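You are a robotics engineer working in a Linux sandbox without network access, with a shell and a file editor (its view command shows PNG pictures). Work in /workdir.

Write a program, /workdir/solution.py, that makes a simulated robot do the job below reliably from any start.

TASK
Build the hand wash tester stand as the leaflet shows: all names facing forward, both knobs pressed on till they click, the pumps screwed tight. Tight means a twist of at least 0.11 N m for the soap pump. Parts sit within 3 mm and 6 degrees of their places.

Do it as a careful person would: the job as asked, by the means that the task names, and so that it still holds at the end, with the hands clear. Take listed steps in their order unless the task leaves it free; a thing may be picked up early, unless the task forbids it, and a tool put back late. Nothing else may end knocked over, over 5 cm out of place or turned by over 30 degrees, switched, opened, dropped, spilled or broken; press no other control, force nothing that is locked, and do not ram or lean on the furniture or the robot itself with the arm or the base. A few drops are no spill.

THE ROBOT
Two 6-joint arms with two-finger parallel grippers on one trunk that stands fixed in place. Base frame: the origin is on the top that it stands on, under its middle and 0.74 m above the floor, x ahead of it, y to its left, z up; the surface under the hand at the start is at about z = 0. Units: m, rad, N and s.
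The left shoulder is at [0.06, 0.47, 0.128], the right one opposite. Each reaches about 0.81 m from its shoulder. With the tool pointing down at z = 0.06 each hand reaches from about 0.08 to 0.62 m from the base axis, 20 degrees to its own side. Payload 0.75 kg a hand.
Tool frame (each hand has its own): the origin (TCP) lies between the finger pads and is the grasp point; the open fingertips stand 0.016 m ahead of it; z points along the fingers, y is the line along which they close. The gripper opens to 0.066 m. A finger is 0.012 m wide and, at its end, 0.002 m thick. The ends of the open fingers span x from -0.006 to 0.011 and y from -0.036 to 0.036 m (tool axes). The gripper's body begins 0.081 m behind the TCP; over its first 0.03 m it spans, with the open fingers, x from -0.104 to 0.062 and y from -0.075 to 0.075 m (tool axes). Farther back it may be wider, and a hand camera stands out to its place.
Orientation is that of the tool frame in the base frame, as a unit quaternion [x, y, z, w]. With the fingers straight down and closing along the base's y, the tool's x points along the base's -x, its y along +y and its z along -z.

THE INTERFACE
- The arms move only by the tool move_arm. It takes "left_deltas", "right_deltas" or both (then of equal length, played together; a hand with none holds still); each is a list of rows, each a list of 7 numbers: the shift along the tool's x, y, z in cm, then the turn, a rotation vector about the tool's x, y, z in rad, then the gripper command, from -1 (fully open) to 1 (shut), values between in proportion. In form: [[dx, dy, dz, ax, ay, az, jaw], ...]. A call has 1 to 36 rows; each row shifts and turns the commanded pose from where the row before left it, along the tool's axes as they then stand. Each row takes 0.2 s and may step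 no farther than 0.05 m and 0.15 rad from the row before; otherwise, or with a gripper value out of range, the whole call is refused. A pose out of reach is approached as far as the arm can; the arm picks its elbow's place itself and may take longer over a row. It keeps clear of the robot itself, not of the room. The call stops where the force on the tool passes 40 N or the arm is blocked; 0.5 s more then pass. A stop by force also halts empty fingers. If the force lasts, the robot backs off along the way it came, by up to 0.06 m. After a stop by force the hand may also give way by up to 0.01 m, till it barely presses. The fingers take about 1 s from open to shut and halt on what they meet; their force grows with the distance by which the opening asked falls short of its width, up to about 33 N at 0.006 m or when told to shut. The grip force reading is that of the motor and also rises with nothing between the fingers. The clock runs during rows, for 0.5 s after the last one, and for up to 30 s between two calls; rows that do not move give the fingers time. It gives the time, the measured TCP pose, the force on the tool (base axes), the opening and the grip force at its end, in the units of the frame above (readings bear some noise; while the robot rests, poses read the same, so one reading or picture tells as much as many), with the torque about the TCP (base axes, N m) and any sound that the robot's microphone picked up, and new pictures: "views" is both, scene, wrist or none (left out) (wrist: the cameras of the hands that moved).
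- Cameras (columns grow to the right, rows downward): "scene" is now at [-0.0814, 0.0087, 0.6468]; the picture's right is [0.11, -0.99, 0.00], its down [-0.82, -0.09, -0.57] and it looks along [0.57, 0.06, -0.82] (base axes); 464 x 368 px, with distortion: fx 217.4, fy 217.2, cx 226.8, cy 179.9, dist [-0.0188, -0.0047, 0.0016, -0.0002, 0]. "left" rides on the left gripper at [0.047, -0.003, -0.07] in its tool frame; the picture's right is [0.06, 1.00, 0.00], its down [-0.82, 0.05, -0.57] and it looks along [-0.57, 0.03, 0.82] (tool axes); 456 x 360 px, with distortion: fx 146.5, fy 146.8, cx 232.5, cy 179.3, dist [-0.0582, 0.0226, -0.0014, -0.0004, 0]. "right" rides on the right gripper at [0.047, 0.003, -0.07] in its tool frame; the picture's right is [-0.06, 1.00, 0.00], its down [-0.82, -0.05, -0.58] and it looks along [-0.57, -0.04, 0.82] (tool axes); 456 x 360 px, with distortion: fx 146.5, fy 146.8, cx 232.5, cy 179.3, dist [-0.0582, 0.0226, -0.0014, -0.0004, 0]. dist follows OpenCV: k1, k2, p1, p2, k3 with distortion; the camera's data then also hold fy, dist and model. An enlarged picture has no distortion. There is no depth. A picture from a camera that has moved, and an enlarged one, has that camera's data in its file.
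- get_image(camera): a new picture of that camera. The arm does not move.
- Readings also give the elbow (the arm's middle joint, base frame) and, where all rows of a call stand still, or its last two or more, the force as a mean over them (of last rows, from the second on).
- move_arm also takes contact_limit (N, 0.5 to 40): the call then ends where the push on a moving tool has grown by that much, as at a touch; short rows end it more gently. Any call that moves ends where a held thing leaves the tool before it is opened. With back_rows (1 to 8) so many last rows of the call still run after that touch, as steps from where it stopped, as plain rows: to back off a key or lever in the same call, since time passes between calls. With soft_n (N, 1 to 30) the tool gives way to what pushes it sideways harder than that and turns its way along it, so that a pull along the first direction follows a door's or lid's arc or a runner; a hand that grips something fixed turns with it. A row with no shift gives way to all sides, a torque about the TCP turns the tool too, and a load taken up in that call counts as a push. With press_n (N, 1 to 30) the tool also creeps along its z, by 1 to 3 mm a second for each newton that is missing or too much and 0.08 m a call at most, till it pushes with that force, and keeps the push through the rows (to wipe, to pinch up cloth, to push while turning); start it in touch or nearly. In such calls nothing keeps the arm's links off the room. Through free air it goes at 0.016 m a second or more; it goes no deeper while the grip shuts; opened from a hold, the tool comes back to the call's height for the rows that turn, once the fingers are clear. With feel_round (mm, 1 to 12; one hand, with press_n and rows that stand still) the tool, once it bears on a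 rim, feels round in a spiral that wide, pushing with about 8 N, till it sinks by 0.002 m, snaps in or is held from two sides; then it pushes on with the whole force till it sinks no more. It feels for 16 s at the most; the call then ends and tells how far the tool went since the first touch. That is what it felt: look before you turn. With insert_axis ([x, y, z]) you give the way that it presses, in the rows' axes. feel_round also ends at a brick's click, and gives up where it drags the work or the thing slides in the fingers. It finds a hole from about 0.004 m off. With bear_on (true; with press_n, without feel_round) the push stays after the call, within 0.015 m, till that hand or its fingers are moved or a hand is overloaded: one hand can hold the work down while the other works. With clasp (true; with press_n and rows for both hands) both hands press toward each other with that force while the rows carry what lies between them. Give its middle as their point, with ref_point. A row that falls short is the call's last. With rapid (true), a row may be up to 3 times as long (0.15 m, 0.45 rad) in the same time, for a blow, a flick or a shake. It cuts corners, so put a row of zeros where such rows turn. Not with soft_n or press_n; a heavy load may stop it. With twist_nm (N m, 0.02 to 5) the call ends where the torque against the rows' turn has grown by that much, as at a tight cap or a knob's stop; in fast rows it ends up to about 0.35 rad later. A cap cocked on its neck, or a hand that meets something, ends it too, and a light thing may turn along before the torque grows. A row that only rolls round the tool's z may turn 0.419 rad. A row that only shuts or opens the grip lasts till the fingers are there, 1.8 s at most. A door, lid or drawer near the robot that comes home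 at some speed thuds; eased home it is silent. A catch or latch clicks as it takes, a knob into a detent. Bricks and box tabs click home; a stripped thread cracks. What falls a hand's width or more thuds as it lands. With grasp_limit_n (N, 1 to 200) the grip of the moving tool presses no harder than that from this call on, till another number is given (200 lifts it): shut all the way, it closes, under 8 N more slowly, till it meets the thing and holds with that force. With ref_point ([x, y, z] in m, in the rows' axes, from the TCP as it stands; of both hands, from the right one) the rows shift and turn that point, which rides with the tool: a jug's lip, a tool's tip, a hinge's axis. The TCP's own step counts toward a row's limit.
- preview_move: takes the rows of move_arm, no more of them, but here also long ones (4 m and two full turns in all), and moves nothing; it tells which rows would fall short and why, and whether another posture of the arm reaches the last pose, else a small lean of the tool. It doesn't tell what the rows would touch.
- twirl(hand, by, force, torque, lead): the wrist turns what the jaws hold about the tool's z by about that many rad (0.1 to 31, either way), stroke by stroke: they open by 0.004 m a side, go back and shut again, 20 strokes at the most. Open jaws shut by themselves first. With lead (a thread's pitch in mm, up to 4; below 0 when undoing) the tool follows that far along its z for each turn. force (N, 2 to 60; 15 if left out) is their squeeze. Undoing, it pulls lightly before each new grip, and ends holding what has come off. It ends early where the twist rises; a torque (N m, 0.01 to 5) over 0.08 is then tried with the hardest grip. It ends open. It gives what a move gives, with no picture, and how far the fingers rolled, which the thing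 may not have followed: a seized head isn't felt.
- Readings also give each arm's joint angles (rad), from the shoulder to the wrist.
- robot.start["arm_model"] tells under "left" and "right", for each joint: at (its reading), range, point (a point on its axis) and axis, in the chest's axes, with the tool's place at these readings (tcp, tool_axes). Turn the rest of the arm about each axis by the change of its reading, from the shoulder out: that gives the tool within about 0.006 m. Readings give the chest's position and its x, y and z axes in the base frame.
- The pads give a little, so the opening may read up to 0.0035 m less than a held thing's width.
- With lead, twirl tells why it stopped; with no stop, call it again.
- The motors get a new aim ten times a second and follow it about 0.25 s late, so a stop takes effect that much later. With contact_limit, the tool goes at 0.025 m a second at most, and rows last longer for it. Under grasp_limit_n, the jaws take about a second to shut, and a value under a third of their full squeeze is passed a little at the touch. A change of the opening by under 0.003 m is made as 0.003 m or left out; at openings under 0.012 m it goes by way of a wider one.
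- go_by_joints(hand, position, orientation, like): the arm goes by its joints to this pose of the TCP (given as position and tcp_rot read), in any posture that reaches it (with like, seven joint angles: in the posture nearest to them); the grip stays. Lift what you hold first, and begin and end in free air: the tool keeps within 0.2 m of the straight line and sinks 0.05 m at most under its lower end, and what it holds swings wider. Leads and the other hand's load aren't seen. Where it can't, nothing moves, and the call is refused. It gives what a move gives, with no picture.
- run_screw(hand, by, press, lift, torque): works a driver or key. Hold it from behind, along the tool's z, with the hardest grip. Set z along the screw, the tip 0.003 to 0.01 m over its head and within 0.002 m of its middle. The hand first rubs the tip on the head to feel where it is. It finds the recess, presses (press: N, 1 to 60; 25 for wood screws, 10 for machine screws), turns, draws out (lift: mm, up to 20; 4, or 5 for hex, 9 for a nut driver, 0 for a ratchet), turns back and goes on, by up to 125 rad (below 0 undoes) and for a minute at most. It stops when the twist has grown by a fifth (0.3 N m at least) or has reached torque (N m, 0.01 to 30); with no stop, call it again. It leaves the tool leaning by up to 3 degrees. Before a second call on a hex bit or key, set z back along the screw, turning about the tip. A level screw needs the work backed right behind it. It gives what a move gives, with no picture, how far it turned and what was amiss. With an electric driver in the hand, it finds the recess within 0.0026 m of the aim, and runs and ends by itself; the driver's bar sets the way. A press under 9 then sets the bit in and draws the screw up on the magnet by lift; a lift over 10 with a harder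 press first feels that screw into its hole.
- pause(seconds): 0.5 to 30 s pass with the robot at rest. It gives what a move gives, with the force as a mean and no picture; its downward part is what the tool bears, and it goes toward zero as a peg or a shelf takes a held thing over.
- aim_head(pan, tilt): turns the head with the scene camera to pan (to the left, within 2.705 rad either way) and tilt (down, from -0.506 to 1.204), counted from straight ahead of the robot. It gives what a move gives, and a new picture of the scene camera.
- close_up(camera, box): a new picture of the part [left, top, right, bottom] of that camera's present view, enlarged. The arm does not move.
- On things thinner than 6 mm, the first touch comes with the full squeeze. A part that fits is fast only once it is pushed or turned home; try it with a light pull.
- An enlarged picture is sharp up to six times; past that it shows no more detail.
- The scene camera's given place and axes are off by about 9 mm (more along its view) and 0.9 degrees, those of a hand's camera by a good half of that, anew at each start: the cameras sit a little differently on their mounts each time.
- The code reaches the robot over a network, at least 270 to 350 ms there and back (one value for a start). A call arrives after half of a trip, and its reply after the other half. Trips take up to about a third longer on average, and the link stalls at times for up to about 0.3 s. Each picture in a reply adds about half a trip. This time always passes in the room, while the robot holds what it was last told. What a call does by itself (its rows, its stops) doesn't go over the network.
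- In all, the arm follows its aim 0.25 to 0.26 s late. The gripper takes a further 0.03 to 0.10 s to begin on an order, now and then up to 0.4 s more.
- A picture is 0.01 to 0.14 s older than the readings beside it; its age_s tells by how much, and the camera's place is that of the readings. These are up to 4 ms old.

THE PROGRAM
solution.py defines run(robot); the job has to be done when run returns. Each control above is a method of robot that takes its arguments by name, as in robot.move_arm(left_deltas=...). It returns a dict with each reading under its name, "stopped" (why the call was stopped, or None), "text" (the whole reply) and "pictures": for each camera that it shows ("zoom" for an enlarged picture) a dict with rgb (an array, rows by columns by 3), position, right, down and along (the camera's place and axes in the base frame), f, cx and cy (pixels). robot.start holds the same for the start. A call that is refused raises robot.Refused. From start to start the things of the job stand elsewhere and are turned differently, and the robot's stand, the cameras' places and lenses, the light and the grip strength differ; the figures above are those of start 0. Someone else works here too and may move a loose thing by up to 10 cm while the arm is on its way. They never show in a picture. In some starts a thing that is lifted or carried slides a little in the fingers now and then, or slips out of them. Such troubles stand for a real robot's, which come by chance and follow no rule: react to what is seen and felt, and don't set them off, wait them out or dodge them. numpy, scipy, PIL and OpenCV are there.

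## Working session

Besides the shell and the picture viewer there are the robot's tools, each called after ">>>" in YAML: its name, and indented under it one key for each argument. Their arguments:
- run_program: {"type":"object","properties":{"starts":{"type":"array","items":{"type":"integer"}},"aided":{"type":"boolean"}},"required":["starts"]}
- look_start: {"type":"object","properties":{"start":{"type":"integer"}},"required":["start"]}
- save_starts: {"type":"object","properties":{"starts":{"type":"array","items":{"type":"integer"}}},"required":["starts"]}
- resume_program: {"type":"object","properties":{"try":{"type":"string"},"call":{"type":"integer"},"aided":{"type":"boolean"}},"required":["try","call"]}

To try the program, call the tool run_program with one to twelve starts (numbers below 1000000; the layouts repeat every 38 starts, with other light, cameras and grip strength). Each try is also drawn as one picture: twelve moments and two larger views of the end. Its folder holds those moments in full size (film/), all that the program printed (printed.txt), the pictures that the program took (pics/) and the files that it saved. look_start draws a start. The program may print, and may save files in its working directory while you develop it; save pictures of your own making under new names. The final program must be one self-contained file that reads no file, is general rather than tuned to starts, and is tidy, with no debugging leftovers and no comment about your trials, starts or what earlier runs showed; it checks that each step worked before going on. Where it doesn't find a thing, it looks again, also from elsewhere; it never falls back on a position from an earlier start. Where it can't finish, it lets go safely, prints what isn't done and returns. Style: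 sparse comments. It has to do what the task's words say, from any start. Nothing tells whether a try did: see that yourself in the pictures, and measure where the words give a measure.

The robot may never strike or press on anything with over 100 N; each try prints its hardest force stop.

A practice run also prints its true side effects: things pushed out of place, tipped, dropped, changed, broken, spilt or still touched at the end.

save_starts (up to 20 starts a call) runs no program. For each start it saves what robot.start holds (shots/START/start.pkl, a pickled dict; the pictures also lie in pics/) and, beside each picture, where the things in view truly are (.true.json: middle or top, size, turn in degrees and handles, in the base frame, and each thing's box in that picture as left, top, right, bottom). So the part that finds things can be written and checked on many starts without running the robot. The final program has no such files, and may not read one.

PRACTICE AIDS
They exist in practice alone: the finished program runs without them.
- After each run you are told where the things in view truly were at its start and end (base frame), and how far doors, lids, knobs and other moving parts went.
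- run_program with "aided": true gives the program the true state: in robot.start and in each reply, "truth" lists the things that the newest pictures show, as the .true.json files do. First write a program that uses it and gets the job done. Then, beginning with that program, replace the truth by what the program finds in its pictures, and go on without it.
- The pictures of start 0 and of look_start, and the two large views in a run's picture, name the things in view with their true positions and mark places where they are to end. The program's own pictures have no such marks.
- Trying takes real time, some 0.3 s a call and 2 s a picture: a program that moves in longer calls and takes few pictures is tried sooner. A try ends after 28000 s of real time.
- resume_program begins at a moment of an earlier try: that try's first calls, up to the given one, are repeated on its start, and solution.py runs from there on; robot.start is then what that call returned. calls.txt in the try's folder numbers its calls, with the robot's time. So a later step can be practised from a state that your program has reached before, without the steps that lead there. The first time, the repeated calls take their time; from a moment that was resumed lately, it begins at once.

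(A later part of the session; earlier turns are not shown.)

View /workdir/view/a.png

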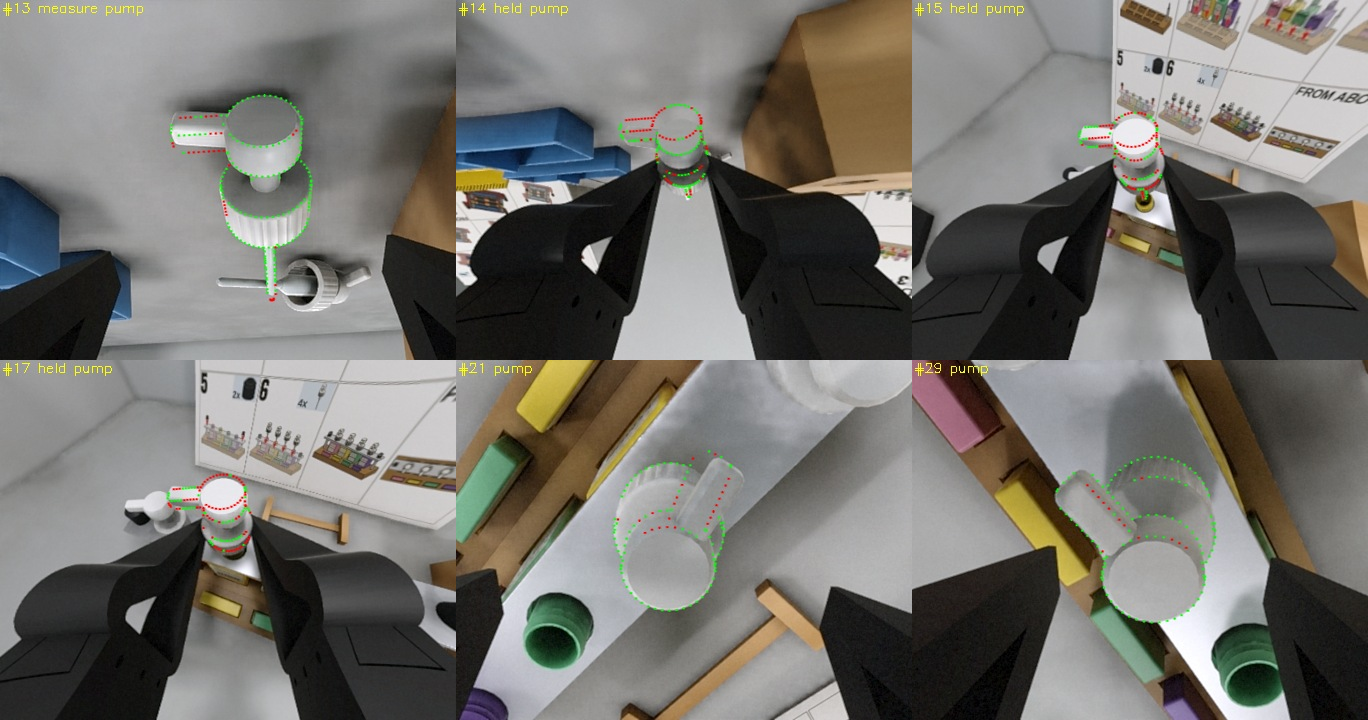

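```bash
cd /workdir; wc -l src/*.py exp/*.py tools/*
```

```text
    95 src/00_head.py
   202 src/10_shapes.py
   234 src/20_vision.py
   227 src/30_arm.py
    95 src/35_things.py
   130 src/40_room.py
   110 src/50_calibration.py
   309 src/60_search.py
   106 src/70_plan.py
   146 src/80_handling.py
    91 src/85_screwing.py
    15 exp/cal1.py
    30 exp/cal2.py
    38 exp/cal3.py
    38 exp/cal4.py
    38 exp/cal5.py
    53 exp/debug.py
    41 exp/e1.py
    24 exp/e10.py
    37 exp/e2.py
    34 exp/e3.py
     8 exp/e4.py
    19 exp/e5.py
    17 exp/e6.py
    19 exp/e7.py
    12 exp/e8.py
    11 exp/e9.py
    34 exp/fing.py
    18 exp/geo1.py
    47 exp/geo2.py
    23 exp/lag.py
    67 exp/lib0.py
    53 tools/common.py
    12 tools/cp.py
     3 tools/dbg.sh
    43 tools/dev.py
     9 tools/fits.py
    13 tools/found.py
     5 tools/l6.py
     3 tools/mk.sh
    16 tools/mont.py
    13 tools/plan_test.py
  2538 total
```

```bash
cd /workdir; cat src/00_head.py src/10_shapes.py
```

```text
"""Builds the hand wash tester stand: bottles, tiles, bar, knobs, pumps."""
import itertools
from functools import lru_cache

import cv2
import numpy as np
from scipy import ndimage
from scipy.optimize import least_squares
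from scipy.spatial import ConvexHull
from scipy.spatial.transform import Rotation

MM = 0.001
DEG = np.pi / 180
X, Y, Z = np.eye(3)
norm = np.linalg.norm
inv = np.linalg.inv


class Failed(Exception):
    """A step did not work out."""


class Lost(Failed):
    def __init__(self, thing):
        super().__init__(f"the {thing.name} isn't where it was")
        thing.pose = None


# ---------------------------------------------------------------- geometry

def turn(rotvec):
    return Rotation.from_rotvec(np.reshape(rotvec, (-1, 3))).as_matrix().reshape(np.shape(rotvec) + (3,))


def rotvec(R):
    return Rotation.from_matrix(R.reshape(-1, 3, 3)).as_rotvec().reshape(R.shape[:-1])


def frame(R=np.eye(3), p=(0, 0, 0)):
    R, p = np.asarray(R), np.asarray(p, float)
    M = np.zeros(np.broadcast_shapes(R.shape[:-2], p.shape[:-1]) + (4, 4))
    M[..., :3, :3], M[..., :3, 3], M[..., 3, 3] = R, p, 1
    return M


def shift(p):
    return frame(p=p)


def spin(axis, angle):
    return frame(turn(np.multiply.outer(angle, axis)))


def carry(M, points):
    return np.asarray(points) @ np.swapaxes(M[..., :3, :3], -1, -2) + (
        M[..., None, :3, 3] if np.ndim(points) > 1 else M[..., :3, 3])


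def nudge(M, twist, pivot):
    """M shifted by twist[:3] and turned by twist[3:] about a point, in the outer axes."""
    R = turn(twist[..., 3:])
    return frame(R, twist[..., :3] + pivot - R @ pivot) @ M


def offset(A, B, pivot):
    """The twist that nudges A to B."""
    D = B @ inv(A)
    return np.concatenate([carry(D, pivot) - pivot, rotvec(D[..., :3, :3])], -1)


def unit(v):
    return v / np.maximum(norm(v, axis=-1, keepdims=True), 1e-12)


def wrap(angle):
    return (angle + np.pi) % (2 * np.pi) - np.pi


def heading(v):
    return np.arctan2(v[..., 1], v[..., 0])


def between(a, b):
    return np.arccos(np.clip(np.sum(unit(a) * unit(b), -1), -1, 1))


def circle(n):
    return np.arange(n) * 2 * np.pi / n


def levelled(M):
    """The nearest pose that stands flat on the table."""
    return shift(M[:3, 3] * [1, 1, 0]) @ spin(Z, np.arctan2(M[1, 0] - M[0, 1], M[0, 0] + M[1, 1]))


# ---------------------------------------------------------------- shapes of the parts

class Solid:
    """A convex body."""

    def __init__(self, corners):
        self.corners = np.asarray(corners, float)
        self.planes = np.unique(ConvexHull(self.corners).equations.round(6), axis=0)
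        self.centre = self.corners.mean(0)
        self.radius = norm(self.corners - self.centre, axis=1).max()

    def gap(self, points):
        """About how far the points lie outside."""
        normals = self.planes[:, :3]
        heights = points @ normals.T + self.planes[:, 3]
        first = heights.max(1)
        second = (heights - first[:, None] * normals[heights.argmax(1)] @ normals.T).max(1)
        return np.where(first > 0, np.hypot(first, second), first)

    def hides(self, points, eye, grown=0.0):
        start = points @ self.planes[:, :3].T + self.planes[:, 3] - grown
        slope = (eye - points) @ self.planes[:, :3].T + 1e-12
        t = -start / slope
        return np.where(slope < 0, t, 0).max(1) < np.minimum(np.where(slope > 0, t, 1).min(1), 1)


def block(low, high):
    return Solid(list(itertools.product(*zip(low, high))))


class Shape:
    """Solids and sampled edges of a thing. Sizes are given in mm."""

    def __init__(self, step):
        self.step = step
        self.solids = []
        self.points, self.along, self.face_a, self.face_b = (np.zeros((0, 3)) for _ in range(4))
        self.radius, self.owner = np.zeros(0), np.zeros(0, int)

    def add(self, points, along, face_a, face_b, radius=0.0):
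        n = len(points)
        self.points = np.vstack([self.points, points * MM])
        self.along = np.vstack([self.along, np.broadcast_to(along, (n, 3))])
        self.face_a = np.vstack([self.face_a, np.broadcast_to(face_a, (n, 3))])
        self.face_b = np.vstack([self.face_b, np.broadcast_to(face_b, (n, 3))])
        self.radius = np.append(self.radius, np.broadcast_to(radius * MM, n))
        self.owner = np.append(self.owner, np.full(n, len(self.solids) - 1))

    def spread(self, length):
        n = max(3, round(length / self.step))
        return (np.arange(n) + 0.75) / (n + 0.5)

    def line(self, a, b, face_a, face_b, radius=0.0):
        self.add(a + np.outer(self.spread(norm(b - a)), b - a), unit(b - a), face_a, face_b, radius)

    def ring(self, centre, r, up, out=1, radius=0.0):
        n = max(12, round(2 * np.pi * r / self.step))
        radial = spin(Z, circle(n))[:, :3, 0]
        self.add(centre + radial * (r - radius) - up * radius * Z, np.cross(Z, radial), up * Z, out * radial, radius)

    def box(self, low, high, radius=0.0):
        low, high = np.array(low, float), np.array(high, float)
        self.solids.append(block(low * MM, high * MM))
        mid, half = (low + high) / 2, (high - low) / 2 - radius
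        for t, a, b in ((X, Y, Z), (Y, Z, X), (Z, X, Y)):
            for i, j in itertools.product((-1, 1), repeat=2):
                corner = mid + (i * a + j * b) * half
                self.line(corner - t * half, corner + t * half, i * a, j * b, radius)
        return self

    def drum(self, r, z0, z1, r1=None, at=(0, 0), rims=(-1, 1), sides=True, radius=0.0):
        r1 = r if r1 is None else r1
        radial = spin(Z, circle(12))[:, :3, 0]
        foot, top = np.array([*at, z0], float), np.array([*at, z1], float)
        self.solids.append(Solid(np.vstack([foot + radial * r, top + radial * r1]) * MM))
        for up in rims:
            self.ring(top if up > 0 else foot, r1 if up > 0 else r, up, radius=radius)
        s = self.spread(z1 - z0)
        for side in (-1, 1) if sides else ():
            self.add(foot + np.outer(s, top - foot), side * Z, 0 * Z, 0 * Z, r + s * (r1 - r))
        return self

    def recess(self, centre, length, width):
        half = np.array([length, width, 0]) / 2
        for t, out in ((X, Y), (X, -Y), (Y, X), (Y, -X)):
            mid = centre + out * half
            self.line(mid - t * half, mid + t * half, Z, -Z - 0.01 * out)

    def join(self, other, pose):
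        R = pose[:3, :3].T
        self.add(carry(pose, other.points) / MM, other.along @ R, other.face_a @ R, other.face_b @ R, other.radius / MM)
        self.owner[-len(other.owner):] = other.owner + len(self.solids)
        self.solids += [Solid(carry(pose, solid.corners)) for solid in other.solids]
        return self

    @property
    def corners(self):
        return np.vstack([solid.corners for solid in self.solids])

    def seen_from(self, eye):
        """Visible edge samples: indices, places, outward directions, and which lie on an outline."""
        sight = unit(eye - self.points)
        a, b = np.sum(sight * self.face_a, 1), np.sum(sight * self.face_b, 1)
        ridge = self.face_a + self.face_b
        flank = ~ridge.any(1)
        out = unit(np.cross(self.along, sight))
        out[np.sum(out * ridge, 1) < 0] *= -1
        outline = np.where(flank, np.abs(np.sum(sight * self.along, 1)) < 0.97, (a > 0) != (b > 0))
        crease = (a > 0.25) & (b > 0.25)
        points = self.points + self.radius[:, None] * np.where(outline[:, None], out, unit(ridge))
        shown = outline | crease
        probe = points + 0.4 * MM * np.where(outline[:, None], out, sight)
        for k, solid in enumerate(self.solids):
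            rest = np.flatnonzero(shown & (self.owner != k))
            shown[rest] &= ~solid.hides(probe[rest] + sight[rest] * MM, eye, -0.1 * MM)
            outline[rest] &= ~solid.hides(probe[rest], probe[rest] - sight[rest])
        index = np.flatnonzero(shown)
        return index, points[index], out[index], outline[index]


COLOURS = ("pink", "yellow", "green", "purple")
POCKET_X = (-90, -30, 30, 90)
POST_X = (-136, 136)
ROW_Y, SLOT_Y = 15.8, -35.1
BASE_TOP, POCKET_FLOOR, SLOT_FLOOR, BAR_Z, PIN_TOP, THREAD_TOP = 28, 8, 16, 78.5, 97, 97.7
SHOULDER, NECK_TOP, BAR_THICKNESS, REST_TOP, HOLDER_TOP = 70, 94, 7, 12, 73.5


def base_shape():
    shape = Shape(5).box((-152, -50, 0), (152, 50, BASE_TOP))
    for x in POCKET_X:
        shape.recess(np.array([x, ROW_Y, BASE_TOP - 0.5]), 43.7, 43.7)
        shape.recess(np.array([x, SLOT_Y, BASE_TOP - 0.5]), 45.7, 13.7)
    for x in POST_X:
        shape.drum(6, BASE_TOP, BAR_Z, at=(x, ROW_Y), rims=(), sides=False)
        shape.drum(3, BAR_Z, PIN_TOP, at=(x, ROW_Y), rims=(), sides=False)
    return shape


def bottle_shape():
    shape = Shape(2.5).box((-21, -21, 0), (21, 21, SHOULDER), 2.7).drum(11, SHOULDER, 90.2, rims=(1,))
    shape.drum(11, 90.2, NECK_TOP, 9.9, rims=(1,), sides=False).ring(NECK_TOP * Z, 9, 1, -1)
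    return shape


def tile_shape():
    return Shape(2).box((-22, -6, 0), (22, 6, 30), 1.5)


def bar_shape():
    shape = Shape(3).box((-150, -20, 0), (150, 20, BAR_THICKNESS))
    for x in POCKET_X + POST_X:
        shape.ring(np.array([x, 0, BAR_THICKNESS]), 12.3 if x in POCKET_X else 3.5, 1, -1)
    return shape


def rest_shape():
    return Shape(4).box((-65, -33, 0), (-53, 33, REST_TOP)).box((53, -33, 0), (65, 33, REST_TOP))


def knob_shape():
    return Shape(1.5).drum(10, 0, 15).drum(10, 15, 18, 7, rims=(1,), sides=False)


@lru_cache(None)
def pump_shape(nozzle=None):
    """A pump from its collar's lower rim, with the nozzle turned by so many rad from the front."""
    shape = Shape(1.8).drum(15, 0, 17, radius=0.8).drum(4.5, 17, 29, rims=()).drum(11, 29, 41.3, radius=2.4)
    shape.drum(5.5, -13, 0, rims=()).drum(2.2, -22, -13, 5.5, rims=()).drum(2, -62.5, -22, rims=())
    shape.drum(0.9, -66, -62.5, 2, rims=(-1,), sides=False)
    if nozzle is not None:
        shape.join(Shape(1.5).box((-4, -26, 33.5), (4, -9, 40.5), 1.5), spin(Z, nozzle))
    return shape


def holder_shape():
    return Shape(4).box((-55.5, -55.5, 0), (55.5, 55.5, HOLDER_TOP))


def leaflet_shape():
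    shape = Shape(8).join(Shape(8).box((0, -210, 0), (2, 210, 297)), spin(Y, 32 * DEG))
    shape.solids.append(Solid([(x, y, z) for y in (-0.2, 0.2) for x, z in ((0.01, 0), (0.16, 0.24), (0.23, 0))]))
    return shape


def finger_shape(side):
    """A finger, from its tip's inner face. Only the edges that the hand's camera sees are sampled."""
    shape, mirror, facing = Shape(2), np.array([1, side, 1]), unit(np.array([47, 0, -80.0]))
    for a, b, out in (((9.05, -0.4, 15.9), (16.25, 15.5, -20), X + side * Y),
                      ((-1.2, -0.2, 15.9), (-15.7, 3.4, -30), -side * Y),
                      ((9.05, -0.1, 15.9), (-1.2, -0.2, 15.9), -side * Y)):
        shape.line(a * mirror, b * mirror, facing, 0.01 * out - facing)
    for sections in (((16, -1.2, 9, 0, 0.5), (-40, -19, 20.3, 4, 24.5)),
                     ((-38, -19, 20, 4, 24), (-52, -27, 30, 5, 29), (-76, -25, 25, 7, 29))):
        shape.solids.append(Solid([np.array([x, y, z]) * mirror * MM for z, x0, x1, y0, y1 in sections
                                   for x in (x0, x1) for y in (y0, y1)]))
    return shape


FINGERS = {side: finger_shape(side) for side in (-1, 1)}
```

```bash
cd /workdir; cat src/20_vision.py
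```

```text
# ---------------------------------------------------------------- fitting shapes to pictures

HUES = {"wood": (31, 10), "yellow": (50, 8), "green": (141, 30), "purple": (263, 22), "pink": (340, 17)}
REVERSED = {"white": 0.6, "metal": 1}  # worth of an outline where the thing is darker than its ground


def balanced(rgb):
    """The picture scaled so that the grey table top comes out near 1 in each channel."""
    image = rgb.astype(np.float32)
    smooth = cv2.blur(image, (5, 5))[::3, ::3].reshape(-1, 3) + 1
    level = smooth.mean(1)
    cast = smooth / level[:, None]
    grey = (level > 45) & (np.abs(cast[:, 1] - 1.02) < 0.05) & (np.abs(cast[:, 2] - cast[:, 0] - 0.15) < 0.45)
    if grey.sum() < 50:
        return image / 110
    return image / (np.median(cast[grey], 0) * np.median(level[grey])).astype(np.float32)


class View:
    """A picture with its lens, and the best known pose of its camera."""

    def __init__(self, picture):
        self.rgb = balanced(picture["rgb"])
        self.size = np.array(self.rgb.shape[1::-1])
        self.focal = np.array([picture["f"], picture.get("fy", picture["f"])])
        self.centre = np.array([picture["cx"], picture["cy"]]) - 0.5
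        self.dist = np.array(picture.get("dist", np.zeros(5)), float)
        axes = np.array([picture["right"], picture["down"], picture["along"]]).T
        self.pose = self.given = frame(turn(rotvec(axes)), picture["position"])
        self.fingers = []
        self.maps = {}
        self.raw = picture  # note(

    def pixels(self, local):
        depth = np.maximum(local[..., 2], 1e-3)
        x, y = np.clip(local[..., 0] / depth, -4, 4), np.clip(local[..., 1] / depth, -4, 4)
        if self.dist.any():
            k1, k2, p1, p2, _ = self.dist
            r = x * x + y * y
            k = 1 + r * (k1 + k2 * r)
            x, y = x * k + 2 * p1 * x * y + p2 * (r + 2 * x * x), y * k + p1 * (r + 2 * y * y) + 2 * p2 * x * y
        return np.stack([x, y], -1) * self.focal + self.centre

    def project(self, points):
        return self.pixels(carry(inv(self.pose), points))

    def inside(self, uv, margin=2):
        return np.all((uv >= margin) & (uv <= self.size - 1 - margin), -1)

    def tone(self, name):
        """How much each pixel looks like the named material, from 0 to about 1."""
        if name not in self.maps:
            smooth = cv2.GaussianBlur(self.rgb, (0, 0), 0.9)
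            hue, saturation, value = cv2.split(cv2.cvtColor(smooth + 0.02, cv2.COLOR_RGB2HSV))
            if name in HUES:
                middle, width = HUES[name]
                tone = np.exp(-(((hue - middle + 180) % 360 - 180) / width) ** 4)
                tone *= np.clip(saturation / 0.2 - 0.6, 0, 1) * np.clip(value / 0.12 - 0.8, 0, 1)
                if name == "wood":
                    bright = np.percentile(value[tone > 0.5], 80) if (tone > 0.5).any() else 1
                    tone *= np.minimum(value / bright, 1.2)
            elif name == "black":
                tone = np.clip((0.7 - value) / 0.45, 0, 1.3)
            else:
                tone = smooth.min(2) * np.clip(2 - saturation / 0.2, 0, 1)
            self.maps[name] = tone.astype(np.float32)
        return self.maps[name]


def sample(image, uv):
    uv = uv.astype(np.float32)
    return cv2.remap(image, uv[..., 0], uv[..., 1], cv2.INTER_LINEAR, borderMode=cv2.BORDER_REPLICATE)


def hidden(points, eyes, screens):
    """Which lines of sight are cut by one of the (solid, pose) pairs."""
    points, eyes = np.broadcast_arrays(np.atleast_2d(points), eyes)
    rays, cut = unit(eyes - points), np.zeros(len(points), bool)
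    for solid, pose in screens:
        to_centre = carry(pose, solid.centre) - points
        near = np.sum(to_centre ** 2, 1) - np.sum(to_centre * rays, 1) ** 2 < (solid.radius + MM) ** 2
        if near.any():
            cut[near] |= solid.hides(carry(inv(pose), points[near]), carry(inv(pose), eyes[near]), MM)
    return cut


class Guess:
    """A pose that may be off by about `spread` (three shifts, three turns) along `axes`."""

    def __init__(self, pose, spread=(0,) * 6, pivot=None, axes=np.eye(3)):
        self.start = pose
        self.pivot = pose[:3, 3] if pivot is None else pivot
        self.spread = np.kron(np.eye(2), axes) * np.multiply(spread, [MM] * 3 + [DEG] * 3)
        self.u = np.zeros(6)
        self.covariance = self.spread @ self.spread.T

    def at(self, u):
        return nudge(self.start, u @ self.spread.T, self.pivot)

    @property
    def pose(self):
        return self.at(self.u)


class Sight:
    """One shape as one view shows it. `screens` are (solid, pose) pairs that may hide it."""

    def __init__(self, view, shape, tone, thing, camera=None, screens=()):
        self.view, self.shape, self.tone, self.thing = view, shape, view.tone(tone), thing
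        self.coloured, self.reversed = tone in COLOURS, REVERSED.get(tone, -1)
        self.camera = camera or Guess(view.pose)
        self.screens = list(screens)
        self.share = self.count = self.cover = 0
        self.tone_name = tone  # note(

    def pixels(self, points, thing=None, camera=None):
        thing = self.thing.pose if thing is None else thing
        camera = self.camera.pose if camera is None else camera
        return self.view.pixels(carry(inv(camera) @ thing, points))

    def varied(self, points, guess, u):
        pose = guess.at(u)
        return self.pixels(points, pose if guess is self.thing else None, pose if guess is self.camera else None)

    def shows(self, points):
        thing, camera = self.thing.pose, self.camera.pose
        screens = self.screens + [(solid, camera @ pose) for solid, pose in self.view.fingers]
        return (self.view.inside(self.pixels(points)) & (carry(inv(camera) @ thing, points)[:, 2] > 0.01)
                & ~hidden(carry(thing, points), camera[:3, 3], screens))

    def choose(self):
        """Picks the edge samples that should be visible."""
        index, points, out, outline = self.shape.seen_from(carry(inv(self.thing.pose), self.camera.pose[:3, 3]))
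        keep = self.shows(points)
        self.cover = keep.sum() / max(len(keep), 1)
        uv = self.pixels(points)
        tangent = self.pixels(points + 0.2 * MM * self.shape.along[index]) - uv
        if keep.any():  # thin out the edges that look short
            keep &= norm(tangent, axis=1) > index * 0.618 % 1 * 0.8 * np.median(norm(tangent[keep], axis=1))
        self.index, self.points, self.outline = index[keep], points[keep], outline[keep]
        self.uv, self.tangent = uv[keep], unit(tangent[keep])
        self.normal = self.tangent[:, ::-1] * [1, -1]
        outward = np.sum((self.pixels(self.points + MM * out[keep]) - self.uv) * self.normal, 1)
        self.normal[outward < 0] *= -1
        self.scale = np.abs(outward) + 1e-6
        return len(self.index) >= 6

    def contrast(self, uv, blur):
        """How well the outline, placed at uv, parts the shape's material from the rest."""
        tone = cv2.GaussianBlur(self.tone, (0, 0), blur)
        uv, step = uv[:, self.outline], self.normal[self.outline] * (blur + 1)
        rise = sample(tone, uv - step) - sample(tone, uv + step)
        if self.reversed > 0:
            step = step[:, ::-1] * [1, -1]
            rise = 2 * (np.maximum(rise, -self.reversed * rise) - np.abs(sample(tone, uv - step) - sample(tone, uv + step)))
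        return np.tanh(rise * self.view.inside(uv) / 0.3).sum(1) / max(self.outline.sum(), 1)

    def seek(self, guess, grain, draws=1200):
        """Coarse search over one guess; `grain` is the size of the shape's features in mm."""
        rng = np.random.default_rng(0)
        best, width, score = guess.u[None], 1.3, [0]
        for blur in (1, 0.7, 0.5, 0.3):
            if not self.choose() or not self.outline.any():
                return 0
            tries = best[rng.integers(len(best), size=draws)] + rng.normal(0, width, (draws, 6))
            tries[:len(best)] = best
            score = self.contrast(self.varied(self.points, guess, tries), max(0.8, blur * grain * np.median(self.scale)))
            best = tries[np.argsort(0.002 * np.sum(tries ** 2, 1) - score)[:8]]
            guess.u, width, draws = best[0], width * (0.25 if blur == 1 else 0.5), 400
        return max(score)

    def match(self, reach):
        """Finds the picture's edge within `reach` mm of each sample."""
        if not self.choose():
            self.found, self.weight = self.uv, np.zeros(len(self.uv))
            return
        span = np.clip(reach * self.scale, 2.5, 30)
        steps = np.arange(-int(span.max()) - 4, int(span.max()) + 5)
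        line = self.uv[:, None] + steps[:, None] * self.normal[:, None]
        side = (self.tangent * np.clip(self.scale * self.shape.step / 5, 0.5, 2)[:, None])[:, None]
        colour = sum(sample(self.view.rgb, line + k * side) for k in range(-2, 3)) / 5
        if self.coloured:
            light = colour[:, len(steps) // 2 - 4:len(steps) // 2].mean((1, 2), keepdims=True)
            colour = (colour - 0.9 * self.outline[:, None, None] * colour.mean(2, keepdims=True)) / (0.08 + 0.5 * light)
        tone = sum(sample(self.tone, line + k * side) for k in (-1.5, 0, 1.5)) / 3
        strength = norm(ndimage.gaussian_filter1d(colour, 1.0, axis=1, order=1), axis=2)
        before, here, after = strength[:, 2:-4], strength[:, 3:-3], strength[:, 4:-2]
        inner, outer = tone[:, :-6], tone[:, 6:]
        crease = 2 * np.minimum(inner, outer) - 1 if self.coloured else inner + outer
        fitting = np.where(self.outline[:, None], (inner - outer) / 0.3, crease).clip(max(self.reversed, 0), 1)
        quality = np.minimum(here / 0.04, 1 + here) * fitting * ((here >= before) & (here > after))
        away = steps[3:-3] / span[:, None]
        rows, best = np.arange(len(line)), np.argmax(quality * np.maximum(1 - 0.6 * away ** 2, 0), 1)
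        a, b, c = before[rows, best], here[rows, best], after[rows, best]
        fine = np.clip(0.5 * (a - c) / np.minimum(a - 2 * b + c, -1e-9), -0.5, 0.5)
        self.found = self.uv + (steps[3:-3][best] + fine)[:, None] * self.normal
        self.weight = np.clip(quality[rows, best] * 1.5 - 0.1, 0, 1) * np.where(self.outline, 1, 0.3)

    def misses(self, uv):
        return np.sum((uv - self.found) * self.normal, -1)


def fit(sights, reaches=(3, 2, 1.2, 0.8)):
    """Moves all guesses till the shapes' edges lie on those in the pictures."""
    guesses = list({id(g): g for s in sights for g in (s.thing, s.camera) if g.spread.any()}.values())
    size = 6 * len(guesses)
    for reach in reaches:
        for sight in sights:
            sight.match(reach)
        for strictness in (1, 0.6, 0.4):
            hessian, slope = np.eye(size), np.concatenate([g.u for g in guesses])
            for sight in sights:
                miss = sight.misses(sight.pixels(sight.points))
                jacobian = np.zeros((size, len(miss)))
                for i, g in enumerate(guesses):
                    if g is sight.thing or g is sight.camera:
                        moved = sight.varied(sight.points, g, g.u + 1e-3 * np.eye(6))
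                        jacobian[6 * i:6 * i + 6] = (sight.misses(moved) - miss) / 1e-3
                tolerance = np.maximum(strictness * reach * sight.scale, 0.6)
                weight = sight.weight / (1 + (miss / tolerance) ** 2) ** 2 / (1 + (0.5 * sight.scale) ** 2)
                hessian += (jacobian * weight) @ jacobian.T
                slope += jacobian @ (weight * miss)
            for g, step in zip(guesses, np.linalg.solve(hessian, slope).reshape(-1, 6)):
                g.u = g.u - step
    covariance = inv(hessian)
    for i, g in enumerate(guesses):
        g.covariance = g.spread @ covariance[6 * i:6 * i + 6, 6 * i:6 * i + 6] @ g.spread.T
    for sight in sights:
        miss = np.abs(sight.misses(sight.pixels(sight.points)))
        sight.good = (miss < np.maximum(1.0, 0.6 * sight.scale)) & (sight.weight > 0.1)
        sight.count = np.sum(sight.good & sight.outline)
        sight.share = sight.count / max(sight.outline.sum(), 1)
```

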